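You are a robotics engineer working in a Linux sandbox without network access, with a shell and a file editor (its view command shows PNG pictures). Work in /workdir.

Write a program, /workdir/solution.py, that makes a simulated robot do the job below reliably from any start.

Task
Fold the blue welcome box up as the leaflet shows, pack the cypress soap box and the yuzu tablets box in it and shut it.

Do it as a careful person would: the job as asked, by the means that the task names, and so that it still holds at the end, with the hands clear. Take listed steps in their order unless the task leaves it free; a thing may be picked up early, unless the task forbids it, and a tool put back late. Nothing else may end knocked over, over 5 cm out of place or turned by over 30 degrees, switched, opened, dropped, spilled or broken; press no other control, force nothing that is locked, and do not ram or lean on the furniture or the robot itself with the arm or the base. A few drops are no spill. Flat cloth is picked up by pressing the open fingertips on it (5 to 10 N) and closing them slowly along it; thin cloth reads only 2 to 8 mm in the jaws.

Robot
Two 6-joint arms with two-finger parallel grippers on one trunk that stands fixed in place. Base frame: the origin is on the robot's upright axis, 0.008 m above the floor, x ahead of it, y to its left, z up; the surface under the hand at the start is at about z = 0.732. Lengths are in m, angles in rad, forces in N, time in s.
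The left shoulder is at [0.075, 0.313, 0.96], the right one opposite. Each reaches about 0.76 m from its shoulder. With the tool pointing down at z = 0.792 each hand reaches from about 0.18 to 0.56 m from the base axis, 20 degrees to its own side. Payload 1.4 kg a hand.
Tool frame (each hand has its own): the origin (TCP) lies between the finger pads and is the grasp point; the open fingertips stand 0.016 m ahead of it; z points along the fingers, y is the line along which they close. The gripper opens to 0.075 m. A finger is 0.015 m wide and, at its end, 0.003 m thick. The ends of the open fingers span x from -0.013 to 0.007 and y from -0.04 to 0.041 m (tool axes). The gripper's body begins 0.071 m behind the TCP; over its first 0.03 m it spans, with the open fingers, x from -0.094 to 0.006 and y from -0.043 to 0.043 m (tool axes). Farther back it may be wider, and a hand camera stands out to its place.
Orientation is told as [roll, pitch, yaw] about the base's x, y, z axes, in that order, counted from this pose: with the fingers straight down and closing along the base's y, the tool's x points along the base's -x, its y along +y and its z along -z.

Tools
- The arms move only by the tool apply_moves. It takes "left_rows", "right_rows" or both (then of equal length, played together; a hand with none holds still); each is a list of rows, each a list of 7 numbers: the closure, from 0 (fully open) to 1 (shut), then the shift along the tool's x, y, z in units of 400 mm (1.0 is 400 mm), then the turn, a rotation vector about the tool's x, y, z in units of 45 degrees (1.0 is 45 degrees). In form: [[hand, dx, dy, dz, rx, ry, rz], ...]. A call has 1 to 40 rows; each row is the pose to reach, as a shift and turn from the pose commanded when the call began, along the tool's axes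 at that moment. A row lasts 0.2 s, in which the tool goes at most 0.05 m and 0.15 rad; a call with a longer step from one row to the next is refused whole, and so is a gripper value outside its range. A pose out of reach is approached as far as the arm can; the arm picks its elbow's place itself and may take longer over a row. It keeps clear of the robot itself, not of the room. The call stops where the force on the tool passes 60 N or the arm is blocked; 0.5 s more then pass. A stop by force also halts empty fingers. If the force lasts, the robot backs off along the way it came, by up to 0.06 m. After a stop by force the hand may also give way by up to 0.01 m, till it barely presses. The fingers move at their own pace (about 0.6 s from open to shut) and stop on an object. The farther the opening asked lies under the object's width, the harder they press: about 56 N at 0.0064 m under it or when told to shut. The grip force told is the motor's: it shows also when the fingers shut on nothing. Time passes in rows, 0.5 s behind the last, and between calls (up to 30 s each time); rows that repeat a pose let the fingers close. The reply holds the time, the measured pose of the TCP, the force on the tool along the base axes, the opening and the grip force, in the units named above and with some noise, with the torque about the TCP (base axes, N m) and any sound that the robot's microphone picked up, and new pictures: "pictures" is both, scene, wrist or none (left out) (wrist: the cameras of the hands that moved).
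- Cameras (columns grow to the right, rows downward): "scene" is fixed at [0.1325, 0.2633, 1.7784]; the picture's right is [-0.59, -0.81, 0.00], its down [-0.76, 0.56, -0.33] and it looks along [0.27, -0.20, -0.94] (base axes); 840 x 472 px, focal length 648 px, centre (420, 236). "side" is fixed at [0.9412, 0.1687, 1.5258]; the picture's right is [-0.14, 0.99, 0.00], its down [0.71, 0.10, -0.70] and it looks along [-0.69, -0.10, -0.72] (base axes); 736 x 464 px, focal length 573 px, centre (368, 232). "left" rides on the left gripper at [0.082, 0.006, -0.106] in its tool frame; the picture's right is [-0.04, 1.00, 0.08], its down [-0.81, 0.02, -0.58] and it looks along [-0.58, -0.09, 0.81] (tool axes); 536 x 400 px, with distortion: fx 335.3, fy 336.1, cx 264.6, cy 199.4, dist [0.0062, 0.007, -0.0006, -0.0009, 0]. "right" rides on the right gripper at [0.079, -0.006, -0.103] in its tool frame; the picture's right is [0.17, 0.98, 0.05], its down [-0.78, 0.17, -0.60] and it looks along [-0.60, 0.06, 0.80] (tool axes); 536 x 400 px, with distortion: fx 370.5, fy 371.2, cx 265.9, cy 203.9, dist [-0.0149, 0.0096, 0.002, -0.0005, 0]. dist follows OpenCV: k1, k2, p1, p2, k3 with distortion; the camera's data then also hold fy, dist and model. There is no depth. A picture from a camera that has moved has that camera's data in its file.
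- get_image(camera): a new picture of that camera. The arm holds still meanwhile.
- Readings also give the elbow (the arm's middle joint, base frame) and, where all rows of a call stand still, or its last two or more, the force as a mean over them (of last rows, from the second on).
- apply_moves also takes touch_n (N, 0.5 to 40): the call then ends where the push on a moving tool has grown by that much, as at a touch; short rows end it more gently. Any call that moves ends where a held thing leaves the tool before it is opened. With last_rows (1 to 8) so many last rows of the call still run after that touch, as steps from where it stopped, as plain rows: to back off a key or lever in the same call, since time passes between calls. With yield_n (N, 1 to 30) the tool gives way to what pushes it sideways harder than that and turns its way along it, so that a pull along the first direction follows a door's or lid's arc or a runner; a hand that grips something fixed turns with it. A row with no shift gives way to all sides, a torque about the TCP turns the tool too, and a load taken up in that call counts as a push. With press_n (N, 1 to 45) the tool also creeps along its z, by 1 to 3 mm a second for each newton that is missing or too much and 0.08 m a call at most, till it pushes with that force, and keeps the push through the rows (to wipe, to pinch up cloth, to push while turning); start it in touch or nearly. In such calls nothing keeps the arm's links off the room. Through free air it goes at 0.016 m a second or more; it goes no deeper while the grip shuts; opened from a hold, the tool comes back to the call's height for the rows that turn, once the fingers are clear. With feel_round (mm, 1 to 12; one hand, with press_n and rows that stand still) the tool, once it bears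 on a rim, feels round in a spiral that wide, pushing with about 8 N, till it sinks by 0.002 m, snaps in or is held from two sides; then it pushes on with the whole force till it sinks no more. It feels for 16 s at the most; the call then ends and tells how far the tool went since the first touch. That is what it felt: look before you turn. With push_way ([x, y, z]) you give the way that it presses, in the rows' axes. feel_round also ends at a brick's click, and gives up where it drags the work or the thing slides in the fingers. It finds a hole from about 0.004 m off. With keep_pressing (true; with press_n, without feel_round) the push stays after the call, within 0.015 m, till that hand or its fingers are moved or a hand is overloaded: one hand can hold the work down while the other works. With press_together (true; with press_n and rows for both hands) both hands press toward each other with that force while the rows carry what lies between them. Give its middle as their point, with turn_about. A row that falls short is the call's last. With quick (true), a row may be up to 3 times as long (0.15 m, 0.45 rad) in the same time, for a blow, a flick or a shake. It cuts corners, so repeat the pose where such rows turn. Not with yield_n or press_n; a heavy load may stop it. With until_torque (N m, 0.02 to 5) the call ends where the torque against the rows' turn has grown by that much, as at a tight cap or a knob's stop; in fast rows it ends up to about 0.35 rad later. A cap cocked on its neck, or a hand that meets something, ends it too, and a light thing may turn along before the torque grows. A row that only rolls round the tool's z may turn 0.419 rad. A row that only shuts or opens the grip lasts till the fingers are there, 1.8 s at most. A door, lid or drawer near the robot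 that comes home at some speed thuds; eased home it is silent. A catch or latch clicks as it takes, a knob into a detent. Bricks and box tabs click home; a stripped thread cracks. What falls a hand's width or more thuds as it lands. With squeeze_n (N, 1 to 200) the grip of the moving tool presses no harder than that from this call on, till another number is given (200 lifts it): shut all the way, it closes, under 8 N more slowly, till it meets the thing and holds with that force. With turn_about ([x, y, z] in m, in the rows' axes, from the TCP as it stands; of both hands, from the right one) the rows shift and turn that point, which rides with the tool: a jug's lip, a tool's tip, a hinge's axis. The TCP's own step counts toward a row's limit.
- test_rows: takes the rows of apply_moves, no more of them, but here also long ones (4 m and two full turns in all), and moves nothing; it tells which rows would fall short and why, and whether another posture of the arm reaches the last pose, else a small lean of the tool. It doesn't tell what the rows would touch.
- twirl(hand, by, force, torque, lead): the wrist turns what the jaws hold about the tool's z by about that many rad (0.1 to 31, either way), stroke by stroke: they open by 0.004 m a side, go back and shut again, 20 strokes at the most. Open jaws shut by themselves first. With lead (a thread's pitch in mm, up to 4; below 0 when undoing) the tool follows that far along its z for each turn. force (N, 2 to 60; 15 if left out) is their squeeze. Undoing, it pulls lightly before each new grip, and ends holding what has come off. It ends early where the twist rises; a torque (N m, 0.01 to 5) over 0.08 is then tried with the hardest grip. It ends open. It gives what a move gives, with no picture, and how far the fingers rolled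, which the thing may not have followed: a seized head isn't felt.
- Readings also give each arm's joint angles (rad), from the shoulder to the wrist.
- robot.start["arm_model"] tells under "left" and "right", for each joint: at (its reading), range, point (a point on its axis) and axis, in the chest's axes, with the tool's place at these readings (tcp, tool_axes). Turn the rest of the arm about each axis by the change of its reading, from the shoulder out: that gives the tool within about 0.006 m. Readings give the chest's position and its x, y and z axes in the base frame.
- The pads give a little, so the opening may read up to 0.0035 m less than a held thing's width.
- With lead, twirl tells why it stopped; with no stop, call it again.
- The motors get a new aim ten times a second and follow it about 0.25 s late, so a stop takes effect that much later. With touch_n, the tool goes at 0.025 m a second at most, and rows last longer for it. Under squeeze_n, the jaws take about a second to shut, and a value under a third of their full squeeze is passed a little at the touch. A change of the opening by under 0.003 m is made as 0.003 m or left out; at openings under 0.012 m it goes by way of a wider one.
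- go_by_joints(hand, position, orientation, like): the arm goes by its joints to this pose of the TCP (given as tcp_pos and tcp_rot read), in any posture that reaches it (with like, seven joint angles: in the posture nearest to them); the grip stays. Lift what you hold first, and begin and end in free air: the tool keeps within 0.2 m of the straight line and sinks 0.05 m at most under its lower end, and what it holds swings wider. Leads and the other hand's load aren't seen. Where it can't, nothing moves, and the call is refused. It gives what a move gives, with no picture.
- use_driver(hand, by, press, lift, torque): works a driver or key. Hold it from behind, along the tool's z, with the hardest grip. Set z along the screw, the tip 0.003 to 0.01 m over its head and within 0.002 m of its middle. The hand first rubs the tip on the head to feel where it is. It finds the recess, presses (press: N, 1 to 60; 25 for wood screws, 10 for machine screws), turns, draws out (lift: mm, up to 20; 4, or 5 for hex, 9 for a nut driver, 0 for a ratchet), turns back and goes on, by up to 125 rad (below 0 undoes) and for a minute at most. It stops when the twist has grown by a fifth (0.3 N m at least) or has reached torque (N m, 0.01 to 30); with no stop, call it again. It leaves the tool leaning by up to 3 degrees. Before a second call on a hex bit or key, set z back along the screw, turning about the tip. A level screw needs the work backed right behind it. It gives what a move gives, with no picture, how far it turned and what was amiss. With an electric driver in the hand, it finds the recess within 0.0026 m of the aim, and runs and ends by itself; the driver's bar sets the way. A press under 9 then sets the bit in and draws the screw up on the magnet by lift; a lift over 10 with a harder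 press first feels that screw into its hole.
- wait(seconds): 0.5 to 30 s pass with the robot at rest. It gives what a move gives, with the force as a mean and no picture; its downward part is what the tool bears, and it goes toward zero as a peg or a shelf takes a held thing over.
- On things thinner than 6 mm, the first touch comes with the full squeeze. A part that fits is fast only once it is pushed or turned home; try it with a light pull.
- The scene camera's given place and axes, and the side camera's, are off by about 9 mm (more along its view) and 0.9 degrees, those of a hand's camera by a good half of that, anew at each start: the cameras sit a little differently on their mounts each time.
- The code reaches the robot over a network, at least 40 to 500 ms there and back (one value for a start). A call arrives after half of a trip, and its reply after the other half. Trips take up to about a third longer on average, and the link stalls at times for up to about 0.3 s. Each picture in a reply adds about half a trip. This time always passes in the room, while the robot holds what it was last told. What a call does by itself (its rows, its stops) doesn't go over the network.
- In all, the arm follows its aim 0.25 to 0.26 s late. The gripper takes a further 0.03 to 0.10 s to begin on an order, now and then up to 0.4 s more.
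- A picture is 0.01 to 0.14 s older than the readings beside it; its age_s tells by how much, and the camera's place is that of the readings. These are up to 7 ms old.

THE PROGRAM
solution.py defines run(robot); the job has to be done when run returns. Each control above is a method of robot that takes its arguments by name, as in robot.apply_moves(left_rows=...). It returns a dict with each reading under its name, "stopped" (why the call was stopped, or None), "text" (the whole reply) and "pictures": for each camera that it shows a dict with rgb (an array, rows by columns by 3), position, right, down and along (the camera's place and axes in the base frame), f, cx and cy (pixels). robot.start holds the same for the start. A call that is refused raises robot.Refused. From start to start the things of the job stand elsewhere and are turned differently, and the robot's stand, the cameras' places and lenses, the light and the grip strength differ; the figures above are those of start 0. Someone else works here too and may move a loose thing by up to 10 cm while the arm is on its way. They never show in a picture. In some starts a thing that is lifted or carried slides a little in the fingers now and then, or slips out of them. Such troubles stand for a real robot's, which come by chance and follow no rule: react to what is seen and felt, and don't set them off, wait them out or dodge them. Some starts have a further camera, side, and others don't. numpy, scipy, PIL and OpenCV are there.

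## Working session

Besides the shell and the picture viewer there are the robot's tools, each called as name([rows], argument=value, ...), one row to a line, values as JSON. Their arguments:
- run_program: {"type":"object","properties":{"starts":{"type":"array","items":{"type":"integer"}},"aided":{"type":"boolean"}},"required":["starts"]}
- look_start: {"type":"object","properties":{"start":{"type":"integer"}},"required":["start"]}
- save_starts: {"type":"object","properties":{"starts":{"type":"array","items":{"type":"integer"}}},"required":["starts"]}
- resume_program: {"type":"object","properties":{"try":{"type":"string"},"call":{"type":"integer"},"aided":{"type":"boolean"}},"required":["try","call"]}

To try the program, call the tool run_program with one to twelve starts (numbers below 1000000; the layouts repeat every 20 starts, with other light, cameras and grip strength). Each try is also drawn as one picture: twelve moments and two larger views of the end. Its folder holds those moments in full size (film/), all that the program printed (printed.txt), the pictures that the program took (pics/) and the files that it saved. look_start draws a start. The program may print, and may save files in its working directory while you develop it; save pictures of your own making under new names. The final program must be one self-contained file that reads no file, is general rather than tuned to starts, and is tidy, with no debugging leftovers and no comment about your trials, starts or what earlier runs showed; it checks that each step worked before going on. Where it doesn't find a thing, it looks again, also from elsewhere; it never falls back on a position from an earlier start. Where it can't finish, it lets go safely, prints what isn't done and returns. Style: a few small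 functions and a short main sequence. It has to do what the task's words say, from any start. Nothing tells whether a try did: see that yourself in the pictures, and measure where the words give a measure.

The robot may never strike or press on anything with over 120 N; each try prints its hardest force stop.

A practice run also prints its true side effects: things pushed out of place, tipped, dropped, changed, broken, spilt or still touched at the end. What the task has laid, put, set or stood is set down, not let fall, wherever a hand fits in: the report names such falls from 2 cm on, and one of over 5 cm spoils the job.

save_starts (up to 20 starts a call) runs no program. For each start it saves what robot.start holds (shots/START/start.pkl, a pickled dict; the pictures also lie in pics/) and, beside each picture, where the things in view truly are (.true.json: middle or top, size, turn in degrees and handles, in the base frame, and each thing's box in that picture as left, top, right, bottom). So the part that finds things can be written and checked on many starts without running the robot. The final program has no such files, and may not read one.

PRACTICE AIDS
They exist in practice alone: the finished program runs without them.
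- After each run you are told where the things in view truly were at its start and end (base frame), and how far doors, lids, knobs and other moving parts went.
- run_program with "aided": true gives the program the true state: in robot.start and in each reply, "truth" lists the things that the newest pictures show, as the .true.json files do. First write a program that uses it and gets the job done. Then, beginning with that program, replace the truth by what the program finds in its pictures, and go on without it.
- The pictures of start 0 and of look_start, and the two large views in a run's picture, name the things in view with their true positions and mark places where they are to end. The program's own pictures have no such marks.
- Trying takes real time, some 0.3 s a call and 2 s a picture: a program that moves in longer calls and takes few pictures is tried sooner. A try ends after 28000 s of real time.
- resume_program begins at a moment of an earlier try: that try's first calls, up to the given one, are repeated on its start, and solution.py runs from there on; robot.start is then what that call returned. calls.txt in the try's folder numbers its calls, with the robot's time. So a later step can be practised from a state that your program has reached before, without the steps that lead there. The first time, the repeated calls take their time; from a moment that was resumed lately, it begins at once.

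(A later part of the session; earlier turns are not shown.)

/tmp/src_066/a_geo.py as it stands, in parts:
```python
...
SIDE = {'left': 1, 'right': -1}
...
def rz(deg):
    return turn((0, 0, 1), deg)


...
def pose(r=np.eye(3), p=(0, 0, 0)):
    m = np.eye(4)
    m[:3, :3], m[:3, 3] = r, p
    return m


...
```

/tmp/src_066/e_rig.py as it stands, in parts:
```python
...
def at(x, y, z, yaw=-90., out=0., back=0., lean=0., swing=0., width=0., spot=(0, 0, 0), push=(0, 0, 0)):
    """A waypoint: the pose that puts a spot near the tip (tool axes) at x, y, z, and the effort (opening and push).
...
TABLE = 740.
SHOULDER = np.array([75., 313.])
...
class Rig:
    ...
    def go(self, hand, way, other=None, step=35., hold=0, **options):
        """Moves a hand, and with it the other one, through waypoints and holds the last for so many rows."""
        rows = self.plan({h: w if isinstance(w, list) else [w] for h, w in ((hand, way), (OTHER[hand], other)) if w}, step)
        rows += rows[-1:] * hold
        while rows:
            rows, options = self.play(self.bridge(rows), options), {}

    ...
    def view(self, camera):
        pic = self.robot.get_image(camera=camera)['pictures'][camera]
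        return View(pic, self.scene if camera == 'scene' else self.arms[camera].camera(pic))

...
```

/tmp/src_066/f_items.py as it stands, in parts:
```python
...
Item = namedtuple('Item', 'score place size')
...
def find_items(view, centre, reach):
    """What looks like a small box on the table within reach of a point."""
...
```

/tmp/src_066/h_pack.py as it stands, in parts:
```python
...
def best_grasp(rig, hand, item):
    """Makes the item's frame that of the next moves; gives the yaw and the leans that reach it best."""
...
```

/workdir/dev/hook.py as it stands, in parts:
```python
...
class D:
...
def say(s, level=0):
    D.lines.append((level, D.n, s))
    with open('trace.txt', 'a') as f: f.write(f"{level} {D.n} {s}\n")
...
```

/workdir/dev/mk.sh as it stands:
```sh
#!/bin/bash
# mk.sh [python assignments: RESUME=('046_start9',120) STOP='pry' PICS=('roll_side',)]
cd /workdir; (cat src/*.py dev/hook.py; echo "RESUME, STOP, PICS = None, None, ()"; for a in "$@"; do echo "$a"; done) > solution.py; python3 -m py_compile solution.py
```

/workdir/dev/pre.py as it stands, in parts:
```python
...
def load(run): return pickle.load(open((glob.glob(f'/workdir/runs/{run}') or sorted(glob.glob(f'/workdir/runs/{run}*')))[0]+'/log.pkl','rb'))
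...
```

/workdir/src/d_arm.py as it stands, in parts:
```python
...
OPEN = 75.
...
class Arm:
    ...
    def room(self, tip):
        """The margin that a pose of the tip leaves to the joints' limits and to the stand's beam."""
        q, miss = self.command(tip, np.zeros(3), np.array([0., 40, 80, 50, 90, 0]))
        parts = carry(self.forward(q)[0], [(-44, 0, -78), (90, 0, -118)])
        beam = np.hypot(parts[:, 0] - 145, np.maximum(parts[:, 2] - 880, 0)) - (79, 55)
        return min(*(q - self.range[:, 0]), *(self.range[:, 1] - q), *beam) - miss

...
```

```bash
cd /workdir && grep -h "take+15\|take+14" runs/08*/trace.txt runs/07*/trace.txt | cut -c1-100 | paste - - | head -70; python3 - <<'EOF'
import pickle
L=pickle.load(open('/workdir/runs/081_start50/log.pkl','rb'))
for e in L:
    if e['n'] in (343,347,348,349,356) and e['kind']=='move':
        for n,(p,t) in e['items'].items():
            if 'tab' in n: print(e['n'],t)
EOF
cat runs/081_start50/printed.txt | tail -20
```

```text
1 66 take+14 || r 0,1,7 e0,1,2	1 67 take+15 || r 0,-1,4 e0,-1,-1 w47
1 324 take+14 || r 1,-2,7 e1,-2,2	1 325 take+15 || r 1,0,6 e1,0,1 w47
1 348 take+14 || l -1,-1,7 e-1,-1,2	1 349 take+15 || l -1,0,4 e-1,0,-1 w44
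1 66 take+14 || r 1,2,9 e1,2,4	1 67 take+15 || r 1,1,6 e1,1,1 w48
1 338 take+14 || r 2,1,8 e2,1,3	1 339 take+15 || r 1,2,5 e1,2,0 w48
1 362 take+14 || l 0,-1,7 e0,-1,2	1 363 take+15 || l 1,0,5 e1,0,0 w45
1 66 take+14 || r -1,1,7 e-1,1,2	1 67 take+15 || r 0,0,6 e0,0,1 w54
1 330 take+14 || r 1,-1,7 e1,-1,2	1 331 take+15 || r 1,0,6 e1,0,1 w54
1 354 take+14 || l -2,0,7 e-2,0,2	1 355 take+15 || l -1,1,5 e-1,1,0 w46
1 66 take+14 || r 0,1,18 e0,1,13	1 67 take+15 || r -9,8,19 e-9,8,14
1 81 take+14 || r -1,1,8 e-1,1,3	1 82 take+15 || r 0,0,7 e0,0,2 w53
1 66 take+14 || r 1,0,7 e1,0,2	1 67 take+15 || r 0,0,5 e0,0,0 w51
1 342 take+14 || r 1,0,9 e1,0,4	1 343 take+15 || r 0,0,7 e0,0,2 w51
1 366 take+14 || l 1,-1,7 e1,-1,2	1 367 take+15 || l 0,0,5 e0,0,0 w43
1 66 take+14 || r 0,1,8 e0,1,3	1 67 take+15 || r 1,1,7 e1,1,2 w51
1 323 take+14 || r 2,1,9 e2,1,4	1 324 take+15 || r 0,1,5 e0,1,0 w50
1 347 take+14 || l 0,-2,8 e0,-2,3	0 348 ! take+15 heard: crack
1 348 take+15 || l 0,-1,6 e0,-1,1 w38	1 66 take+14 || r 2,-1,8 e2,-1,3
1 67 take+15 || r 0,-1,5 e0,-1,0 w49	1 387 take+14 || r 0,1,8 e0,1,3
1 388 take+15 || r 0,1,6 e0,1,1 w49	1 411 take+14 || l 2,0,7 e2,0,2
1 412 take+15 || l 1,0,6 e1,0,1 w42	1 66 take+14 || r 3,0,6 e3,0,1
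1 67 take+15 || r 2,-1,5 e2,-1,0 w53	1 362 take+14 || r 1,1,7 e1,1,2
1 363 take+15 || r 0,1,5 e0,1,0 w53	1 386 take+14 || l -1,-2,6 e-1,-2,1
1 387 take+15 || l 0,1,4 e0,1,-1 w48	1 66 take+14 || l -1,0,7 e-1,0,2
1 67 take+15 || l -1,1,4 e-1,1,-1 w43	1 450 take+14 || r -2,3,8 e-2,3,3
1 451 take+15 || r -1,2,7 e-1,2,2 w52	1 474 take+14 || l 0,-1,7 e0,-1,2
1 475 take+15 || l 0,0,5 e0,0,0 w43	1 66 take+14 || r 0,1,8 e0,1,3
1 67 take+15 || r 1,0,6 e1,0,1 w49	1 344 take+14 || r 1,2,7 e1,2,2
1 345 take+15 || r 0,2,4 e0,2,-1 w49	1 368 take+14 || l 1,0,7 e1,0,2
1 369 take+15 || l 1,0,6 e1,0,1 w47	1 307 take+14 || r -8,4,0 e-8,4,-5
1 308 take+15 || r -8,2,0 e-8,2,-5 w52	1 331 take+14 || l 2,-2,8 e2,-2,3
1 332 take+15 || l 3,-2,5 e3,-2,0 w47	1 302 take+14 || r 2,0,8 e2,0,3
1 303 take+15 || r 1,0,6 e1,0,1 w50	1 326 take+14 || l 0,0,9 e0,0,4
1 327 take+15 || l 0,-1,6 e0,-1,1 w44	1 333 take+14 || r 0,1,7 e0,1,2
1 334 take+15 || r 0,-1,5 e0,-1,0 w46	1 357 take+14 || l 0,-1,8 e0,-1,3
1 358 take+15 || l -1,1,5 e-1,1,0 w48	1 66 take+14 || r -1,1,8 e-1,1,3
1 67 take+15 || r 0,0,5 e0,0,0 w53	1 326 take+14 || r 3,0,6 e3,0,1
1 327 take+15 || r 1,0,5 e1,0,0 w53	1 350 take+14 || l 1,-1,9 e1,-1,4
1 351 take+15 || l 0,-1,6 e0,-1,1 w45	1 66 take+14 || r 0,1,7 e0,1,2
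1 67 take+15 || r 1,1,6 e1,1,1 w51	1 66 take+14 || l 1,-2,7 e1,-2,2
1 67 take+15 || l 1,0,5 e1,0,0 w46	1 349 take+14 || r 0,2,6 e0,2,1
1 350 take+15 || r 1,1,3 e1,1,-2 w53	1 373 take+14 || l 1,-1,6 e1,-1,1
1 374 take+15 || l -1,0,4 e-1,0,-1 w46	1 330 take+14 || r 2,0,8 e2,0,3
1 331 take+15 || r 2,0,6 e2,0,1 w51	1 369 take+14 || l 0,1,8 e0,1,3
1 370 take+15 || l -1,2,5 e-1,2,0 w48	1 310 take+14 || r -2,2,8 e-2,2,3
1 311 take+15 || r 0,-1,5 e0,-1,0 w49	1 334 take+14 || l -1,-1,8 e-1,-1,3
1 335 take+15 || l -1,0,6 e-1,0,1 w47	1 66 take+14 || r 1,0,9 e1,0,4
1 67 take+15 || r 1,-2,4 e1,-2,-1 w53	1 363 take+14 || r 2,2,9 e2,2,4
1 364 take+15 || r 0,2,7 e0,2,2 w53	1 387 take+14 || l 1,-1,8 e1,-1,3
1 388 take+15 || l 1,-1,8 e1,-1,3 w42	1 305 take+14 || r -2,3,8 e-2,3,3
1 306 take+15 || r -2,1,7 e-2,1,2 w47	1 329 take+14 || l 0,-2,8 e0,-2,3
1 330 take+15 || l 0,-1,5 e0,-1,0 w44	1 327 take+14 || r 0,0,7 e0,0,2
1 328 take+15 || r -1,0,6 e-1,0,1 w52	1 351 take+14 || l -1,-2,6 e-1,-2,1
1 352 take+15 || l 0,0,3 e0,0,-2 w47	1 371 take+14 || l 0,0,6 e0,0,1
1 372 take+15 || l 0,0,5 e0,0,0 w44	1 333 take+14 || r 3,0,8 e3,0,3
1 334 take+15 || r 2,0,7 e2,0,2 w51	1 357 take+14 || l 1,0,6 e1,0,1
1 358 take+15 || l -1,1,4 e-1,1,-1 w48	1 66 take+14 || l -2,-1,8 e-2,-1,3
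1 67 take+15 || l 0,-1,6 e0,-1,1 w49	1 337 take+14 || r -1,0,8 e-1,0,3
1 338 take+15 || r 0,0,5 e0,0,0 w52	1 361 take+14 || l 1,1,7 e1,1,2
1 362 take+15 || l 0,2,5 e0,2,0 w48	
DONE 1481 s
  File "<stdin>", line 4, in <module>
TypeError: string indices must be integers, not 'str'
```

```bash
cd /workdir && tail -20 dev/hook.py; cat dev/do.sh; python3 - <<'EOF'
import pickle
L=pickle.load(open('/workdir/runs/081_start50/log.pkl','rb'))
print(L.keys())
for e in L['log']:
    if e['n'] in (343,347,348,349,356) and e['kind']=='move':
        for n,(p,t) in e['items'].items():
            if 'tab' in n: print(e['n'],t)
EOF
sed -n '345,350p' runs/081_start50/calls.txt | cut -c1-400
```

```text
            S = pickle.load(open(glob.glob(f'/workdir/runs/{RESUME[0]}*')[0] + '/states.pkl', 'rb')); s = pickle.loads(S[RESUME[1]])
            rig = Rig.__new__(Rig); rig.goal = 380.; vars(rig).update(s['rig']); rig.arms = {}; D.W, D.truth, D.n, first = s['W'], s['truth'], RESUME[1], s['step']; D.reply = robot.start; D.shown = tfolds()
            for h, v in s['arms'].items(): rig.arms[h] = Arm.__new__(Arm); vars(rig.arms[h]).update(v, told=Row(*v['told']))
            rig.robot = Proxy(robot); rig.folds.update(FIX)
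        D.rig, D.step = rig, first
        if DO: exec(DO, {**globals(), 'rig': rig}); raise SystemExit
        for D.step in range(first, len(STEPS)):
            STEPS[D.step][1](rig)
            if D.step == 0:
                if D.truth: D.W = rig.place @ inv(tbox())
                say('cal ' + ' '.join(f'{ints(a.offsets)} m{ints(a.mount[:3, 3])}' for a in rig.arms.values()) + (f' W{ints(xyw(inv(HOME) @ D.W @ HOME))}' if D.truth else '')); snapshot(rig)
        say('DONE')
    except Trouble as e: say(f'FAILED {e}')
    except SystemExit: say('STOP')
    except Exception: say('CRASH ' + traceback.format_exc()[-700:].replace('\n', ' // '))
    finally:
        print(D.lines[-1][2], round(time.time() - D.t0), 's')
        pickle.dump(D.states, open('states.pkl', 'wb'))
        pickle.dump(dict(log=D.log, arms={h: dict(vars(a), told=None) for h, a in D.rig.arms.items()}), open('log.pkl', 'wb'))
FIX, ONCE, FINE, DO = {}, False, (), None
#!/bin/bash
# do.sh RUN call [assignments] <<< code : resumes and runs the code with rig
r=$1; n=$2; shift 2; /workdir/dev/mk.sh "RESUME=('$r',$n)" "DO=r'''$(cat)
'''" "$@"
dict_keys(['log', 'arms'])
343 {'name': 'yuzu tablets box', 'centre': [0.56, 0.368, 0.745], 'size': [0.091, 0.045, 0.015], 'yaw': 99.0, 'tilt': 0, 'foot_top_z': [0.737, 0.752]}
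347 {'name': 'yuzu tablets box', 'centre': [0.56, 0.368, 0.745], 'size': [0.091, 0.045, 0.015], 'yaw': 99.0, 'tilt': 0, 'foot_top_z': [0.737, 0.752]}
348 {'name': 'yuzu tablets box', 'centre': [0.565, 0.368, 0.745], 'size': [0.091, 0.045, 0.015], 'yaw': 97.0, 'tilt': 0, 'foot_top_z': [0.737, 0.753]}
349 {'name': 'yuzu tablets box', 'centre': [0.562, 0.368, 0.752], 'size': [0.091, 0.045, 0.015], 'yaw': 97.0, 'tilt': 1, 'foot_top_z': [0.744, 0.76]}
356 {'name': 'yuzu tablets box', 'centre': [0.401, 0.041, 0.765], 'size': [0.091, 0.045, 0.015], 'yaw': 91.0, 'tilt': 0, 'foot_top_z': [0.757, 0.772]}
345 756.5 s apply_moves
346 756.6 s get_image
347 758.7 s apply_moves
348 764.6 s apply_moves
349 765.5 s apply_moves
350 770.4 s apply_moves
```

```bash
cd /workdir && cat src/d_arm.py src/f_items.py
```

```text
# ---------------------------------------------------------------- the arms

TIP = 16.3
OPEN = 75.
MIRROR = np.diag([1., -1., 1., 1.])
JOINTS = [0, 1, 3, 4, 5, 6]
MASSES = np.array([.1, 1.47, .98, .47, .4, .65])  # kg, of the link behind each joint
SAG = np.array([0, .05, .05, .35, .1, 0])  # degrees per N m that the joints' readings miss
PLAY = np.array([0, 0, 0, .12, .1, 0])
STIFFNESS = np.array([80, 80, 80, 30, 15, 15])  # N m per rad
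ERRORS = np.array([2] * 6 + [15] * 3 + [1] * 3 + [3, 3, 6] + [.5] * 3)  # of the joints, the base and the camera's mount
Row = namedtuple('Row', 'q tool tip effort')


class Trouble(Exception):
    """A step has gone wrong."""


class Arm:
    """An arm's kinematics, its calibration and what it was last told."""

    def __init__(self, start, hand):
        model, chest = start['arm_model'][hand], np.array(start['chest position'])
        self.zero, self.range = (np.degrees(model[k])[JOINTS] for k in ('at', 'range'))
        self.range[2, 0] = 24  # the elbow is kept short of its dead point
        self.points = 1000 * (np.array(model['point'])[JOINTS] + chest)
        self.axes = np.array([a / norm(a) for a in np.array(model['axis'])[JOINTS]])
        self.tool = pose(Rotation.from_matrix(np.array(model['tool_axes']).T).as_matrix(), 1000 * (model['tcp'] + chest))
        self.hand, self.offsets, self.base, self.mount = hand, np.zeros(6), np.eye(4), np.eye(4)
        self.read(start)
        self.settle(self.width)

    def read(self, reply):
        rounded = np.degrees(reply[self.hand + '_joint angles'])[JOINTS]
        self.q = self.inverse(read_pose(reply, self.hand), rounded)[0]
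        self.width = 1000 * reply[self.hand + '_gripper_width']

    def settle(self, width):
        """Takes the measured pose as the commanded one, as the robot does after a stop."""
        self.told = Row(self.q, self.forward(self.q)[0], self.tip(), np.r_[width, 0, 0, 0])

    def fall_short(self, before, miss):
        """Takes the last row back toward the one before, by the distance and the angle that the robot has refused."""
        s = min(1, np.dot(miss, (1, 2)) / (np.dot(gap(before.tool, self.told.tool), (1, 2)) + 1e-6))
        q = self.told.q * (1 - s) + before.q * s
        self.told = self.told._replace(q=q, tool=self.forward(q)[0], tip=between(self.told.tip, before.tip, s))

    def forward(self, q):
        """The tool's pose, and a point and the axis of each joint."""
        m, points, axes = np.eye(4), [], []
        for point, axis, deg in zip(self.points, self.axes, q - self.zero):
            m = m @ about(point, axis, deg)
            points.append(carry(m, point))
            axes.append(m[:3, :3] @ axis)
        return m @ self.tool, np.array(points), np.array(axes)

    def inverse(self, goal, q):
        """The joint angles near q for a pose of the tool, and by how much they miss it."""
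        for _ in range(30):
            m, points, axes = self.forward(q)
            miss = np.r_[goal[:3, 3] - m[:3, 3], 3 * to_vec(goal[:3, :3] @ m[:3, :3].T)]
            if norm(miss) < .02:
                break
            j = np.vstack([np.radians(np.cross(axes, m[:3, 3] - points)).T, 3 * axes.T])
            for _ in range(2):  # once more without the joints that are at their limits
                step = np.linalg.solve(j.T @ j + 1e-3 * np.eye(6), j.T @ miss)
                j = j * (np.clip(q + step, *self.range.T) != q)
            q = np.clip(q + step * min(1, 25 / np.abs(step).max()), *self.range.T)
        return q, norm(miss)

    def bend(self, q):
        """How far the joints give under the arm's own weight, beyond their readings."""
        tool, p, axes = self.forward(q)
        middles = np.array([p[1], *(p[1:4] + p[2:5]) / 2, p[5], carry(tool, (-44, 0, -85))])
        load = np.array([np.cross(MASSES[j:] @ (middles[j:] - p[j]), (0, 0, -.00981)) @ axes[j] for j in range(6)])
        return SAG * load + PLAY * np.tanh(load / .03)

    def tip(self):
        """The true pose of the point between the fingertips."""
        return self.base @ self.forward(self.q + self.offsets + self.bend(self.q))[0] @ pose(p=(0, 0, TIP))

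    def bracket(self, pic):
        """The camera's pose on the tool, as its data give it."""
        return inv(self.forward(self.q)[0]) @ camera_pose(pic)

    def camera(self, pic):
        return self.tip() @ pose(p=(0, 0, -TIP)) @ self.bracket(pic) @ self.mount

    def command(self, tip, push, q):
        """The joint angles to ask for so that the tip is at that pose and pushes with that force, and the miss."""
        tip = inv(self.base) @ tip
        true, miss = self.inverse(tip @ pose(p=(0, 0, -TIP)), q + self.offsets)
        _, points, axes = self.forward(true)
        torques = np.cross(axes, tip[:3, 3] - points) @ (push @ self.base[:3, :3]) / 1000
        return true - self.offsets - self.bend(true - self.offsets) + torques * (np.degrees(1 / STIFFNESS) + SAG), miss

    def row(self, tip, effort, q):
        q, miss = self.command(tip, effort[1:], q)
        if miss > 60:
            raise Trouble(f'a pose is out of the {self.hand} hand\'s reach')
        return Row(q, self.forward(q)[0], tip, effort)

    def encode(self, row):
        m = inv(self.told.tool) @ row.tool
        return np.r_[np.clip(1 - row.effort[0] / OPEN, 0, 1), m[:3, 3] / 400, to_vec(m[:3, :3]) / 45].tolist()

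    def room(self, tip):
        """The margin that a pose of the tip leaves to the joints' limits and to the stand's beam."""
        q, miss = self.command(tip, np.zeros(3), np.array([0., 40, 80, 50, 90, 0]))
        parts = carry(self.forward(q)[0], [(-44, 0, -78), (90, 0, -118)])
        beam = np.hypot(parts[:, 0] - 145, np.maximum(parts[:, 2] - 880, 0)) - (79, 55)
        return min(*(q - self.range[:, 0]), *(self.range[:, 1] - q), *beam) - miss

    def calibrate(self, sightings, place):
        """Fits the joints' offsets, the base and the camera's mount to pictures of the flat blank."""
        def camera(x, q, bracket):
            return nudge(x[6:12]) @ inv(place) @ self.forward(q + x[:6])[0] @ bracket @ nudge(x[12:])

        def misses(x):
            slips = [(weight, inv(seen) @ camera(x, q, bracket)) for q, bracket, seen, weight in fits]
            return np.concatenate([weight @ np.r_[m[:3, 3], to_vec(m[:3, :3])] for weight, m in slips])

        x, fits = np.zeros(18), []
        for q, bracket, pic in sightings:
            fit = fit_camera(View(pic, place @ camera(x, q, bracket)), place, (1, 4) if len(fits) > 3 else (1, 4, 12))
            if fit:
                spread = .64 * inv(fit[1]) + np.diag([.3] * 3 + [.08] * 3) ** 2
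                fits.append((q, bracket, fit[0], np.linalg.cholesky(inv(spread)).T))
                x, _ = solve(misses, ERRORS, 3 if len(fits) > 4 else 100, x)
        if len(fits) < 6 or np.median(np.abs(misses(x))) > 2:
            return None
        return x[:6], place @ nudge(x[6:12]) @ inv(place), nudge(x[12:])


# ---------------------------------------------------------------- finding the small boxes

LENGTHS, WIDTHS, HEIGHT = range(68, 101, 4), range(44, 57, 4), 17.
Item = namedtuple('Item', 'score place size')


def surfaces(view):
    """A picture's colours on a log scale, how much each pixel looks like wood, and how much like a pale carton."""
    rgb = view.pic['rgb'].astype(np.float32)
    light = rgb.sum(2) + 30
    wood = np.clip((-view.tint / light - .06) / .04, 0, 1)
    pale = np.clip(5 * light / np.average(light, weights=wood + 1e-6) - 2, 0, 1) * (view.blue < .6)
    return np.log(rgb + 30), wood, pale.astype(np.float32)


def edge_maps(image):
    """How clearly an edge runs across the rows, and across the columns, at each cell of an image."""
    down, right = (norm(cv2.Sobel(cv2.blur(image, size), cv2.CV_32F, *order), axis=2) / 8
                   for size, order in (((3, 1), (0, 1)), ((1, 3), (1, 0))))
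    return [np.maximum(a - 2 * b - .01, 0) / (a + .02) for a, b in ((down, right), (right, down))]


def item_scores(view, maps, frame, grid):
    """For each point of a grid, how well a small box along the frame's x fits there, and its best length and width."""
    (colours, wood, pale), camera = maps, inv(frame) @ view.camera
    high, low = (project(view.pic, camera, grid + (0, 0, z)) for z in (HEIGHT, 0))
    inner, outer = (cv2.boxFilter(sample(wood, low), -1, size, normalize=False) for size in ((39, 59), (53, 73)))
    score, sizes = (outer - inner) / (53 * 73 - 39 * 59) * cv2.blur(sample(pale, high), (19, 31)), []
    edges, toward = [edge_maps(sample(colours, uv)) for uv in (high, low)], camera[:3, 3] - grid
    for axis, spans, side in ((0, LENGTHS, WIDTHS[0]), (1, WIDTHS, LENGTHS[0])):
        top, foot = (uniform_filter1d(m[axis], int(side / CELL) + 1, 1 - axis) for m in edges)
        ahead, behind = (top + .4 * foot * (s * toward[..., axis] > .15 * toward[..., 2]) for s in (1, -1))
        pairs = np.array([np.roll(ahead, -k, axis) * np.roll(behind, k, axis) for k in np.int32(np.divide(spans, 2 * CELL))])
        score *= np.sqrt(np.abs(pairs.max(0)))
        sizes.append(np.take(spans, pairs.argmax(0)))
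    return score, np.stack(sizes, -1)


def apart(items):
    """The items, the clearest first, without those that overlap a clearer one."""
    kept = []
    for item in sorted(items, key=lambda i: -i.score):
        if all(gap(item.place, other.place)[0] > 55 for other in kept):
            kept.append(item)
    return kept


def find_items(view, centre, reach):
    """What looks like a small box on the table within reach of a point."""
    steps, maps, found = np.arange(-reach - 70, reach + 70, CELL), surfaces(view), []
    grid = np.stack(np.meshgrid(steps, steps, 0., indexing='ij'), -1)[:, :, 0]
    for deg in range(0, 180, 4):
        frame = pose(rz(deg), (*centre[:2], TABLE))
        score, sizes = item_scores(view, maps, frame, grid)
        peaks = (score > .12) & (score == cv2.dilate(score, np.ones((25, 25)))) & (norm(grid, axis=2) < reach)
        found += [Item(s, frame @ pose(p=p), size) for s, p, size in zip(score[peaks], grid[peaks], sizes[peaks])]
    return apart(found)


def spot_items(rig, count):
    """That many small boxes outside of the big one, as the scene camera and the hands' cameras see them together."""
    for way in (AWAY, at(-80, 380, 230, yaw=0, width=OPEN), at(-100, 260, 230, yaw=-30, width=OPEN)):
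        rig.park(way)
        scene, seen = rig.view('scene'), []
        for hand in HANDS:
            seen += [item for view in (scene, rig.view(hand)) for item in find_items(view, (450, 280 * SIDE[hand]), 350)
                     if item.place[1, 3] * SIDE[hand] > 0 and gap(item.place, rig.place)[0] > 80]
        items = apart(item._replace(score=sum(i.score for i in seen if gap(i.place, item.place)[0] < 15)) for item in seen)
        if len(items) >= count and items[count - 1].score > .4:
            return items[:count]
    raise Trouble('a small box is not to be seen')
```

```bash
cd /workdir && dev/do.sh 081_start50 342 "FINE=('left_grasp_force','left_gripper_width')" <<'EOF'
item = Item(1, pose(p=(560,348,TABLE)), np.array([88,44]))
hand='left'
x, y = item.place[:2, 3] - SHOULDER * (1, SIDE[hand])
rig.frame = pose(rz(np.degrees(np.arctan2(y, x))), item.place[:3, 3])
way = at(-45 - 15, 0, 130, yaw=0, lean=10, width=OPEN)
for reach in (120, 25):
    rig.go(hand, way, hold=1)
    found = find_items(rig.view(hand), item.place[:3, 3], reach)
    item = found[0]
    grasp = best_grasp(rig, hand, item)
    way = at(0, 0, 60, width=OPEN, **grasp)
    say(f'{item.size} {grasp}')
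rig.go(hand, [way, at(0, 0, 5, width=OPEN, **grasp)], step=15)
for sq in (1,2,3,4,5,5,7,9):
    out=[]
    rig.go(hand, at(0, 0, 5, **grasp), hold=0, squeeze_n=sq)
    for k in range(7):
        out.append(f"{D.reply['time']:.1f}:{rig.arms[hand].width:.1f}/{D.reply['left_grasp_force']:.1f}")
        rig.go(hand, at(0, 0, 5, **grasp), hold=0)
    say(f'sq {sq} '+' '.join(out))
    rig.go(hand, at(0, 0, 5, width=62, **grasp), hold=3, squeeze_n=200)
EOF
```

```text
(no output)
```

resume_program(try="081_start50", call=342, aided=true)

```text
start 50: the program ran to its end; ended at 838 s after 77 calls; force stops 0; side effects: the hand isn't clear of gift tablets; picture: runs/082_start50/film.png
truly, at the start (base frame, m): blue welcome box middle [0.394, 0.13, 0.739], turned -95.0 degrees; cypress soap box middle [0.581, -0.092, 0.746], turned 88.0 degrees; blue welcome box inside top [0.398, 0.13, 0.74], turned -95.0 degrees; yuzu tablets box middle [0.56, 0.368, 0.745], turned 99.0 degrees; blue welcome box left inner wall middle [0.411, 0.316, 0.739], turned to -0.0 degrees (shut 90.0, open 0.0); blue welcome box left front ear middle [0.326, 0.249, 0.739], turned to -0.0 degrees (shut 90.0, open 0.0); blue welcome box left wall top middle [0.408, 0.284, 0.739], turned to -0.0 degrees (shut 90.0, open 0.0); blue welcome box left outer wall middle [0.405, 0.252, 0.739], turned to -0.0 degrees (shut 90.0, open 0.0); blue welcome box right inner wall middle [0.377, -0.055, 0.739], turned to -0.0 degrees (shut 90.0, open 0.0); blue welcome box right wall top middle [0.38, -0.024, 0.739], turned to -0.0 degrees (shut 90.0, open 0.0); blue welcome box left back ear middle [0.483, 0.235, 0.739], turned to 0.0 degrees (shut 90.0, open 0.0)
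truly, at the end (base frame, m): blue welcome box middle [0.389, 0.039, 0.739], turned -90.0 degrees; cypress soap box middle [0.4, 0.04, 0.749], turned 90.0 degrees; blue welcome box inside top [0.393, 0.039, 0.74], turned -90.0 degrees; yuzu tablets box middle [0.559, 0.368, 0.745], turned 98.0 degrees; welcome box leaflet middle [0.771, 0.216, 0.87], turned -91.0 degrees; blue welcome box left lid wing middle [0.44, 0.143, 0.847], turned to 1.3 degrees (shut 90.0, open 0.0); blue welcome box left back ear middle [0.417, 0.13, 0.767], turned to 89.4 degrees (shut 90.0, open 0.0); blue welcome box left outer wall middle [0.388, 0.133, 0.768], turned to 89.5 degrees (shut 90.0, open 0.0); blue welcome box left wall top middle [0.388, 0.13, 0.797], turned to 94.9 degrees (shut 90.0, open 0.0); blue welcome box left inner wall middle [0.388, 0.126, 0.768], turned to 84.3 degrees (shut 90.0, open 0.0); blue welcome box left front ear middle [0.359, 0.129, 0.767], turned to 89.4 degrees (shut 90.0, open 0.0); blue welcome box back wall middle [0.44, 0.04, 0.768], turned to 89.4 degrees (shut 90.0, open 0.0); blue pyjama top middle [0.609, 0.72, 0.771], its own corners (two of the hem, then the upper outer ends) [[0.647, 0.626, 0.741], [0.645, 0.718, 0.739], [0.676, 0.793, 0.741], [0.516, 0.679, 0.738]], the middle of its top edge [0.563, 0.812, 0.748], 23% lying open; blue welcome box lid middle [0.441, 0.04, 0.847], turned to 0.0 degrees (shut 90.0, open 0.0); blue welcome box tuck flap middle [0.442, 0.04, 0.922], turned to -1.3 degrees (shut 90.0, open 0.0); blue welcome box front wall middle [0.337, 0.039, 0.768], turned to 89.2 degrees (shut 90.0, open 0.0)
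truly, parts that move: blue welcome box left inner wall turns from 90 (shut) to 0 (open) degrees: -0 at the start, -0 to 108.9 on the way, 84.3 at the end; blue welcome box left front ear turns from 90 (shut) to 0 (open) degrees: -0 at the start, -21.8 to 147.4 on the way, 89.4 at the end; blue welcome box left wall top turns from 90 (shut) to 0 (open) degrees: -0 at the start, -0 to 99.6 on the way, 94.9 at the end; blue welcome box left outer wall turns from 90 (shut) to 0 (open) degrees: -0 at the start, -0 to 90.4 on the way, 89.5 at the end; blue welcome box right inner wall turns from 90 (shut) to 0 (open) degrees: -0 at the start, -0.1 to 110.1 on the way, 86.4 at the end; blue welcome box right wall top turns from 90 (shut) to 0 (open) degrees: -0 at the start, -0.6 to 98.4 on the way, 92.9 at the end; blue welcome box left back ear turns from 90 (shut) to 0 (open) degrees: 0 at the start, -21.7 to 146.6 on the way, 89.4 at the end; blue welcome box front wall turns from 90 (shut) to 0 (open) degrees: 0 at the start, 0 to 146.1 on the way, 89.2 at the end
STOP 838 s
```

```bash
cd /workdir && grep "^0 " runs/082*/trace.txt
```

```text
0 344   near 0.56@558,348 e0,5,2 | 0.18@619,388
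0 344 [88 44] {'yaw': 180, 'lean': 12, 'out': 0}
0 346   near 0.37@571,350 e0,-8,-2
0 346 [88 44] {'yaw': 180, 'lean': 12, 'out': 0}
0 355 sq 1 761.4:45.4/1.6 762.3:45.4/1.9 763.1:45.4/2.8 764.0:45.4/2.9 764.9:45.4/2.0 765.7:45.4/2.4 766.5:45.4/2.4
0 364 sq 2 771.1:44.9/3.3 772.0:44.9/3.5 772.8:44.9/3.6 773.7:44.9/2.8 774.6:44.9/3.3 775.5:44.9/3.5 776.3:44.9/3.1
0 373 sq 3 780.7:44.7/3.4 781.5:44.7/4.2 782.4:44.7/4.3 783.2:44.7/4.0 784.1:44.7/3.6 785.0:44.7/4.3 785.8:44.7/4.2
0 382 sq 4 790.2:44.7/4.5 791.1:44.7/4.1 791.9:44.7/4.1 792.8:44.7/4.2 793.6:44.7/3.7 794.5:44.7/5.3 795.4:44.7/3.9
0 391 sq 5 799.9:44.7/4.1 800.8:44.7/4.9 801.7:44.7/4.8 802.5:44.7/4.6 803.4:44.7/4.4 804.3:44.7/4.1 805.1:44.7/4.4
0 400 sq 5 809.7:44.5/5.1 810.6:44.5/5.1 811.5:44.5/5.0 812.3:44.5/5.0 813.2:44.5/5.2 814.0:44.5/5.6 814.9:44.5/5.4
0 409 sq 7 819.5:44.5/5.1 820.3:44.5/5.3 821.2:44.5/5.5 822.0:44.5/5.1 822.9:44.5/5.5 823.8:44.5/5.6 824.7:44.5/5.3
0 418 sq 9 829.8:42.3/10.6 830.6:42.3/10.4 831.5:42.3/10.2 832.4:42.3/10.4 833.2:42.3/10.7 834.1:42.3/10.3 834.9:42.3/10.4
0 419 STOP
```

```bash
cd /workdir && dev/do.sh 081_start50 342 "FINE=('left_grasp_force','left_gripper_width')" <<'EOF'
item = Item(1, pose(p=(560,348,TABLE)), np.array([88,44]))
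hand='left'
x, y = item.place[:2, 3] - SHOULDER * (1, SIDE[hand])
rig.frame = pose(rz(np.degrees(np.arctan2(y, x))), item.place[:3, 3])
way = max((at(-45 - 1.5 * lean, 0, 130, yaw=0, lean=lean, width=OPEN) for lean in (0, 10, 20, 30)), key=lambda way: min(5, D.rig.room('left', way)))
for reach in (120, 25):
    rig.go(hand, way, hold=1)
    found = find_items(rig.view(hand), item.place[:3, 3], reach)
    item = found[0]
    grasp = best_grasp(rig, hand, item)
    way = at(0, 0, 60, width=OPEN, **grasp)
    say(f'{item.size} {grasp}')
rig.go(hand, [way, at(0, 0, 5, width=OPEN, **grasp)], step=15)
for i in range(40):
    dy = (0, 7, 0, -7)[i % 4]
    if i: rig.go(hand, at(0, dy, 5, width=OPEN, **grasp), hold=1)
    t=D.reply['time']
    rig.go(hand, at(0, dy, 5, **grasp), hold=14, squeeze_n=5)
    say(f"{D.reply['time']-t:.1f}:{rig.arms[hand].width:.1f}/{D.reply['left_grasp_force']:.1f}")
    rig.go(hand, at(0, dy, 5, width=OPEN, **grasp), hold=3, squeeze_n=200)
EOF
```

```text
(no output)
```

resume_program(try="081_start50", call=342, aided=true)

```text
start 50: the program ran to its end; ended at 1116 s after 124 calls; force stops 0; side effects: gift tablets broken; the hand isn't clear of gift tablets; picture: runs/083_start50/film.png
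truly, at the start (base frame, m): blue welcome box middle [0.394, 0.13, 0.739], turned -95.0 degrees; cypress soap box middle [0.581, -0.092, 0.746], turned 88.0 degrees; blue welcome box inside top [0.398, 0.13, 0.74], turned -95.0 degrees; yuzu tablets box middle [0.56, 0.368, 0.745], turned 99.0 degrees; blue welcome box left inner wall middle [0.411, 0.316, 0.739], turned to -0.0 degrees (shut 90.0, open 0.0); blue welcome box left front ear middle [0.326, 0.249, 0.739], turned to -0.0 degrees (shut 90.0, open 0.0); blue welcome box left wall top middle [0.408, 0.284, 0.739], turned to -0.0 degrees (shut 90.0, open 0.0); blue welcome box left outer wall middle [0.405, 0.252, 0.739], turned to -0.0 degrees (shut 90.0, open 0.0); blue welcome box right inner wall middle [0.377, -0.055, 0.739], turned to -0.0 degrees (shut 90.0, open 0.0); blue welcome box right wall top middle [0.38, -0.024, 0.739], turned to -0.0 degrees (shut 90.0, open 0.0); blue welcome box left back ear middle [0.483, 0.235, 0.739], turned to 0.0 degrees (shut 90.0, open 0.0)
truly, at the end (base frame, m): blue welcome box middle [0.389, 0.039, 0.739], turned -90.0 degrees; cypress soap box middle [0.4, 0.04, 0.749], turned 90.0 degrees; blue welcome box inside top [0.393, 0.039, 0.74], turned -90.0 degrees; yuzu tablets box middle [0.565, 0.372, 0.745], turned 97.0 degrees; welcome box leaflet middle [0.771, 0.216, 0.87], turned -91.0 degrees; blue welcome box left lid wing middle [0.44, 0.143, 0.847], turned to 1.3 degrees (shut 90.0, open 0.0); blue welcome box left outer wall middle [0.388, 0.133, 0.768], turned to 89.5 degrees (shut 90.0, open 0.0); blue welcome box left wall top middle [0.388, 0.13, 0.797], turned to 94.9 degrees (shut 90.0, open 0.0); blue welcome box left inner wall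 middle [0.388, 0.126, 0.768], turned to 84.3 degrees (shut 90.0, open 0.0); blue pyjama top middle [0.609, 0.72, 0.771], its own corners (two of the hem, then the upper outer ends) [[0.647, 0.626, 0.741], [0.645, 0.718, 0.739], [0.676, 0.793, 0.741], [0.516, 0.679, 0.738]], the middle of its top edge [0.563, 0.812, 0.748], 23% lying open; blue welcome box back wall middle [0.44, 0.04, 0.768], turned to 89.4 degrees (shut 90.0, open 0.0); blue welcome box lid middle [0.441, 0.04, 0.847], turned to 0.0 degrees (shut 90.0, open 0.0); blue welcome box tuck flap middle [0.442, 0.04, 0.922], turned to -1.3 degrees (shut 90.0, open 0.0); blue welcome box front wall middle [0.337, 0.039, 0.768], turned to 89.2 degrees (shut 90.0, open 0.0)
truly, parts that move: blue welcome box left inner wall turns from 90 (shut) to 0 (open) degrees: -0 at the start, -0 to 84.3 on the way, 84.3 at the end; blue welcome box left front ear turns from 90 (shut) to 0 (open) degrees: -0 at the start, -0 to -0 on the way, -0 at the end; blue welcome box left wall top turns from 90 (shut) to 0 (open) degrees: -0 at the start, -0 to 94.9 on the way, 94.9 at the end; blue welcome box left outer wall turns from 90 (shut) to 0 (open) degrees: -0 at the start, -0 to 89.5 on the way, 89.5 at the end; blue welcome box right inner wall turns from 90 (shut) to 0 (open) degrees: -0 at the start, -0 to 86.4 on the way, 86.4 at the end; blue welcome box right wall top turns from 90 (shut) to 0 (open) degrees: -0 at the start, -0 to 92.9 on the way, 92.9 at the end; blue welcome box left back ear turns from 90 (shut) to 0 (open) degrees: 0 at the start, 0 to 0 on the way, 0 at the end; blue welcome box left lid wing turns from 90 (shut) to 0 (open) degrees: 1.3 at the start, 1.3 to 1.3 on the way, 1.3 at the end
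STOP 301 s
```

```bash
cd /workdir && grep "^0 " runs/083*/trace.txt | cut -c3- | paste -s -d' '
```

```text
344   near 0.60@571,352 e2,-9,2 | 0.20@637,391 344 [92 44] {'yaw': 180, 'lean': 12, 'out': 0} 346   near 0.29@572,353 e3,-10,-2 346 [88 44] {'yaw': 180, 'lean': 12, 'out': 0} 348 ! <module>+17 heard: crack 348 5.6:40.6/4.7 351 5.9:39.9/7.3 354 6.2:37.3/4.9 357 6.3:37.1/6.4 360 6.3:37.1/6.6 363 6.2:37.1/6.7 366 6.3:37.2/7.3 369 6.3:37.1/7.0 372 6.3:37.1/6.1 375 6.3:37.1/5.8 378 6.2:37.1/5.8 381 6.1:37.1/6.2 384 6.2:37.1/5.9 387 6.3:37.1/6.1 390 6.2:37.2/6.3 393 6.3:37.1/6.6 396 6.3:37.1/6.5 399 6.1:37.2/5.6 402 6.2:37.1/6.0 405 6.3:37.1/6.4 408 6.3:37.1/6.4 411 6.2:37.1/5.8 414 6.4:36.9/9.5 417 6.3:36.4/6.4 420 6.1:36.7/4.1 423 6.2:36.6/5.3 426 6.2:36.2/9.6 429 6.1:36.7/3.8 432 6.3:36.5/5.0 435 6.2:36.2/9.0 438 6.0:36.7/4.0 441 6.3:36.2/8.7 444 6.1:36.9/3.3 447 6.2:36.2/8.2 450 6.0:36.7/4.1 453 6.3:36.2/9.0 456 6.1:36.7/3.6 459 6.3:36.5/5.1 462 6.2:36.1/9.4 465 6.1:36.7/3.3 466 STOP
```

```bash
cd /workdir && dev/do.sh 081_start50 342 "FINE=('left_grasp_force','left_gripper_width')" <<'EOF'
item = Item(1, pose(p=(560,348,TABLE)), np.array([88,44]))
hand='left'
x, y = item.place[:2, 3] - SHOULDER * (1, SIDE[hand])
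rig.frame = pose(rz(np.degrees(np.arctan2(y, x))), item.place[:3, 3])
way = max((at(-45 - 1.5 * lean, 0, 130, yaw=0, lean=lean, width=OPEN) for lean in (0, 10, 20, 30)), key=lambda way: min(5, D.rig.room('left', way)))
for reach in (120, 25):
    rig.go(hand, way, hold=1)
    found = find_items(rig.view(hand), item.place[:3, 3], reach)
    item = found[0]
    grasp = best_grasp(rig, hand, item)
    way = at(0, 0, 60, width=OPEN, **grasp)
    say(f'{item.size} {grasp}')
rig.go(hand, [way, at(0, 0, 5, width=OPEN, **grasp)], step=15)
i=0
for sq,hd in ((2,14),(3,14),(5,0),(4,14),(5,14)):
  say(f'SQ {sq} {hd}')
  for dy in (0, 7, 0, -7):
    if i: rig.go(hand, at(0, dy, 5, width=OPEN, **grasp), hold=1)
    i+=1
    t=D.reply['time']
    rig.go(hand, at(0, dy, 5, **grasp), hold=hd, squeeze_n=sq)
    say(f"{D.reply['time']-t:.1f}:{rig.arms[hand].width:.1f}/{D.reply['left_grasp_force']:.1f}")
    rig.go(hand, at(0, dy, 5, width=OPEN, **grasp), hold=3, squeeze_n=200)
EOF
```

```text
(no output)
```

resume_program(try="081_start50", call=342, aided=true)

```text
start 50: the program ran to its end; ended at 926 s after 64 calls; force stops 0; side effects: gift tablets broken; picture: runs/084_start50/film.png
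truly, at the start (base frame, m): blue welcome box middle [0.394, 0.13, 0.739], turned -95.0 degrees; cypress soap box middle [0.581, -0.092, 0.746], turned 88.0 degrees; blue welcome box inside top [0.398, 0.13, 0.74], turned -95.0 degrees; yuzu tablets box middle [0.56, 0.368, 0.745], turned 99.0 degrees; blue welcome box left inner wall middle [0.411, 0.316, 0.739], turned to -0.0 degrees (shut 90.0, open 0.0); blue welcome box left front ear middle [0.326, 0.249, 0.739], turned to -0.0 degrees (shut 90.0, open 0.0); blue welcome box left wall top middle [0.408, 0.284, 0.739], turned to -0.0 degrees (shut 90.0, open 0.0); blue welcome box left outer wall middle [0.405, 0.252, 0.739], turned to -0.0 degrees (shut 90.0, open 0.0); blue welcome box right inner wall middle [0.377, -0.055, 0.739], turned to -0.0 degrees (shut 90.0, open 0.0); blue welcome box right wall top middle [0.38, -0.024, 0.739], turned to -0.0 degrees (shut 90.0, open 0.0); blue welcome box left back ear middle [0.483, 0.235, 0.739], turned to 0.0 degrees (shut 90.0, open 0.0)
truly, at the end (base frame, m): blue welcome box middle [0.389, 0.039, 0.739], turned -90.0 degrees; cypress soap box middle [0.4, 0.04, 0.749], turned 90.0 degrees; blue welcome box inside top [0.393, 0.039, 0.74], turned -90.0 degrees; yuzu tablets box middle [0.566, 0.369, 0.745], turned 97.0 degrees; welcome box leaflet middle [0.771, 0.216, 0.87], turned -91.0 degrees; blue welcome box left lid wing middle [0.44, 0.143, 0.847], turned to 1.3 degrees (shut 90.0, open 0.0); blue welcome box left outer wall middle [0.388, 0.133, 0.768], turned to 89.5 degrees (shut 90.0, open 0.0); blue welcome box left wall top middle [0.388, 0.13, 0.797], turned to 94.9 degrees (shut 90.0, open 0.0); blue welcome box left inner wall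 middle [0.388, 0.126, 0.768], turned to 84.3 degrees (shut 90.0, open 0.0); blue pyjama top middle [0.609, 0.72, 0.771], its own corners (two of the hem, then the upper outer ends) [[0.647, 0.626, 0.741], [0.645, 0.718, 0.739], [0.676, 0.793, 0.741], [0.516, 0.679, 0.738]], the middle of its top edge [0.563, 0.812, 0.748], 23% lying open; blue welcome box back wall middle [0.44, 0.04, 0.768], turned to 89.4 degrees (shut 90.0, open 0.0); blue welcome box lid middle [0.441, 0.04, 0.847], turned to 0.0 degrees (shut 90.0, open 0.0); blue welcome box tuck flap middle [0.442, 0.04, 0.922], turned to -1.3 degrees (shut 90.0, open 0.0); blue welcome box front wall middle [0.337, 0.039, 0.768], turned to 89.2 degrees (shut 90.0, open 0.0)
truly, parts that move: blue welcome box left inner wall turns from 90 (shut) to 0 (open) degrees: -0 at the start, -0 to 84.3 on the way, 84.3 at the end; blue welcome box left front ear turns from 90 (shut) to 0 (open) degrees: -0 at the start, -0 to -0 on the way, -0 at the end; blue welcome box left wall top turns from 90 (shut) to 0 (open) degrees: -0 at the start, -0 to 94.9 on the way, 94.9 at the end; blue welcome box left outer wall turns from 90 (shut) to 0 (open) degrees: -0 at the start, -0 to 89.5 on the way, 89.5 at the end; blue welcome box right inner wall turns from 90 (shut) to 0 (open) degrees: -0 at the start, -0 to 86.4 on the way, 86.4 at the end; blue welcome box right wall top turns from 90 (shut) to 0 (open) degrees: -0 at the start, -0 to 92.9 on the way, 92.9 at the end; blue welcome box left back ear turns from 90 (shut) to 0 (open) degrees: 0 at the start, 0 to 0 on the way, 0 at the end; blue welcome box left lid wing turns from 90 (shut) to 0 (open) degrees: 1.3 at the start, 1.3 to 1.3 on the way, 1.3 at the end
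STOP 155 s
```

```bash
cd /workdir && grep "^0 " runs/084*/trace.txt | cut -c3- | paste -s -d' '
```

```text
344   near 0.60@571,352 e2,-9,2 | 0.20@637,391 344 [92 44] {'yaw': 180, 'lean': 12, 'out': 0} 346   near 0.31@572,353 e3,-10,-2 346 [88 44] {'yaw': 180, 'lean': 12, 'out': 0} 347 SQ 2 14 348 5.7:45.4/1.5 351 ! <module>+20 heard: crack 351 5.9:38.2/6.4 354 6.3:37.6/4.1 357 6.1:38.0/2.3 358 SQ 3 14 360 6.1:37.4/7.0 363 6.3:36.9/6.9 366 6.2:36.2/6.5 369 6.3:36.6/3.0 370 SQ 5 0 372 3.3:36.4/4.8 375 3.5:36.6/2.8 378 3.4:36.0/8.3 381 3.4:36.6/3.6 382 SQ 4 14 384 6.2:36.4/5.2 387 6.2:36.5/3.7 390 6.2:36.0/8.1 393 6.1:36.6/3.6 394 SQ 5 14 396 6.2:36.4/4.8 399 6.0:36.6/2.6 402 6.3:36.0/8.5 405 6.3:36.5/3.4 406 STOP
```

```bash
cd /workdir && cat > dev/t50.txt <<'EOF'
item = Item(1, pose(p=(560,348,TABLE)), np.array([88,44]))
hand='left'
x, y = item.place[:2, 3] - SHOULDER * (1, SIDE[hand])
rig.frame = pose(rz(np.degrees(np.arctan2(y, x))), item.place[:3, 3])
way = max((at(-45 - 1.5 * lean, 0, 130, yaw=0, lean=lean, width=OPEN) for lean in (0, 10, 20, 30)), key=lambda way: min(5, D.rig.room('left', way)))
for reach in (120, 25):
    rig.go(hand, way, hold=1)
    found = find_items(rig.view(hand), item.place[:3, 3], reach)
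    item = found[0]
    grasp = best_grasp(rig, hand, item)
    way = at(0, 0, 60, width=OPEN, **grasp)
rig.go(hand, [way, at(0, 0, 5, width=OPEN, **grasp)], step=15)
EOF
(cat dev/t50.txt; cat <<'EOF'
for sq in (200, 5):
  say(f'SQ {sq}')
  for w in np.arange(48.,43.,-.5):
    t=D.reply['time']
    rig.go(hand, [at(0, 0, 5, width=w+4, **grasp)]*2+[at(0, 0, 5, width=w, **grasp)], hold=2, squeeze_n=sq)
    say(f"[{w}] {D.reply['time']-t:.1f}:{rig.arms[hand].width:.1f}/{D.reply['left_grasp_force']:.1f}")
    if D.reply['left_grasp_force']>7: break
  rig.go(hand, at(0, 0, 5, width=OPEN, **grasp), hold=3, squeeze_n=200)
EOF
) | dev/do.sh 081_start50 342
```

```text
(no output)
```

resume_program(try="081_start50", call=342, aided=true)

```text
start 50: the program ran to its end; ended at 790 s after 22 calls; force stops 0; side effects: the hand isn't clear of gift tablets; picture: runs/085_start50/film.png
truly, at the start (base frame, m): blue welcome box middle [0.394, 0.13, 0.739], turned -95.0 degrees; cypress soap box middle [0.581, -0.092, 0.746], turned 88.0 degrees; blue welcome box inside top [0.398, 0.13, 0.74], turned -95.0 degrees; yuzu tablets box middle [0.56, 0.368, 0.745], turned 99.0 degrees; blue welcome box left inner wall middle [0.411, 0.316, 0.739], turned to -0.0 degrees (shut 90.0, open 0.0); blue welcome box left front ear middle [0.326, 0.249, 0.739], turned to -0.0 degrees (shut 90.0, open 0.0); blue welcome box left wall top middle [0.408, 0.284, 0.739], turned to -0.0 degrees (shut 90.0, open 0.0); blue welcome box left outer wall middle [0.405, 0.252, 0.739], turned to -0.0 degrees (shut 90.0, open 0.0); blue welcome box right inner wall middle [0.377, -0.055, 0.739], turned to -0.0 degrees (shut 90.0, open 0.0); blue welcome box right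 wall top middle [0.38, -0.024, 0.739], turned to -0.0 degrees (shut 90.0, open 0.0); blue welcome box left back ear middle [0.483, 0.235, 0.739], turned to 0.0 degrees (shut 90.0, open 0.0)
truly, at the end (base frame, m): blue welcome box middle [0.389, 0.039, 0.739], turned -90.0 degrees; cypress soap box middle [0.4, 0.04, 0.749], turned 90.0 degrees; blue welcome box inside top [0.393, 0.039, 0.74], turned -90.0 degrees; yuzu tablets box middle [0.561, 0.368, 0.745], turned 99.0 degrees; welcome box leaflet middle [0.771, 0.216, 0.87], turned -91.0 degrees; blue welcome box left lid wing middle [0.44, 0.143, 0.847], turned to 1.3 degrees (shut 90.0, open 0.0); blue welcome box left outer wall middle [0.388, 0.133, 0.768], turned to 89.5 degrees (shut 90.0, open 0.0); blue welcome box left wall top middle [0.388, 0.13, 0.797], turned to 94.9 degrees (shut 90.0, open 0.0); blue welcome box left inner wall middle [0.388, 0.126, 0.768], turned to 84.3 degrees (shut 90.0, open 0.0); blue welcome box back wall middle [0.44, 0.04, 0.768], turned to 89.4 degrees (shut 90.0, open 0.0); blue pyjama top middle [0.609, 0.72, 0.771], its own corners (two of the hem, then the upper outer ends) [[0.647, 0.626, 0.741], [0.645, 0.718, 0.739], [0.676, 0.793, 0.741], [0.516, 0.679, 0.738]], the middle of its top edge [0.563, 0.812, 0.748], 23% lying open; blue welcome box lid middle [0.441, 0.04, 0.847], turned to 0.0 degrees (shut 90.0, open 0.0); blue welcome box tuck flap middle [0.442, 0.04, 0.922], turned to -1.3 degrees (shut 90.0, open 0.0); blue welcome box front wall middle [0.337, 0.039, 0.768], turned to 89.2 degrees (shut 90.0, open 0.0)
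truly, parts that move: blue welcome box left inner wall turns from 90 (shut) to 0 (open) degrees: -0 at the start, -0 to 84.3 on the way, 84.3 at the end; blue welcome box left front ear turns from 90 (shut) to 0 (open) degrees: -0 at the start, -0 to -0 on the way, -0 at the end; blue welcome box left wall top turns from 90 (shut) to 0 (open) degrees: -0 at the start, -0 to 94.9 on the way, 94.9 at the end; blue welcome box left outer wall turns from 90 (shut) to 0 (open) degrees: -0 at the start, -0 to 89.5 on the way, 89.5 at the end; blue welcome box right inner wall turns from 90 (shut) to 0 (open) degrees: -0 at the start, -0 to -0 on the way, -0 at the end; blue welcome box right wall top turns from 90 (shut) to 0 (open) degrees: -0 at the start, -0 to 92.9 on the way, 92.9 at the end; blue welcome box left back ear turns from 90 (shut) to 0 (open) degrees: 0 at the start, 0 to 0 on the way, 0 at the end; blue welcome box left lid wing turns from 90 (shut) to 0 (open) degrees: 1.3 at the start, 1.3 to 1.3 on the way, 1.3 at the end
STOP 37 s
```

```bash
cd /workdir && grep "^0 " runs/085*/trace.txt | cut -c7- | paste -s -d' '
```

```text
  near 0.60@571,352 e2,-9,2 | 0.20@637,391   near 0.33@572,353 e3,-10,-2 SQ 200 [48.0] 1.8:48.0/0.1 [47.5] 1.9:47.0/0.0 [47.0] 1.6:47.0/0.1 [46.5] 1.7:46.1/0.2 [46.0] 1.8:46.1/0.6 [45.5] 1.7:45.5/2.1 [45.0] 2.1:44.3/8.8 SQ 5 [48.0] 2.9:48.1/0.0 [47.5] 1.6:48.1/0.0 [47.0] 1.7:48.1/0.1 [46.5] 1.7:45.5/2.4 [46.0] 2.0:45.2/2.6 [45.5] 1.7:46.2/0.0 [45.0] 1.8:46.2/0.1 [44.5] 1.7:44.5/7.1 STOP
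```

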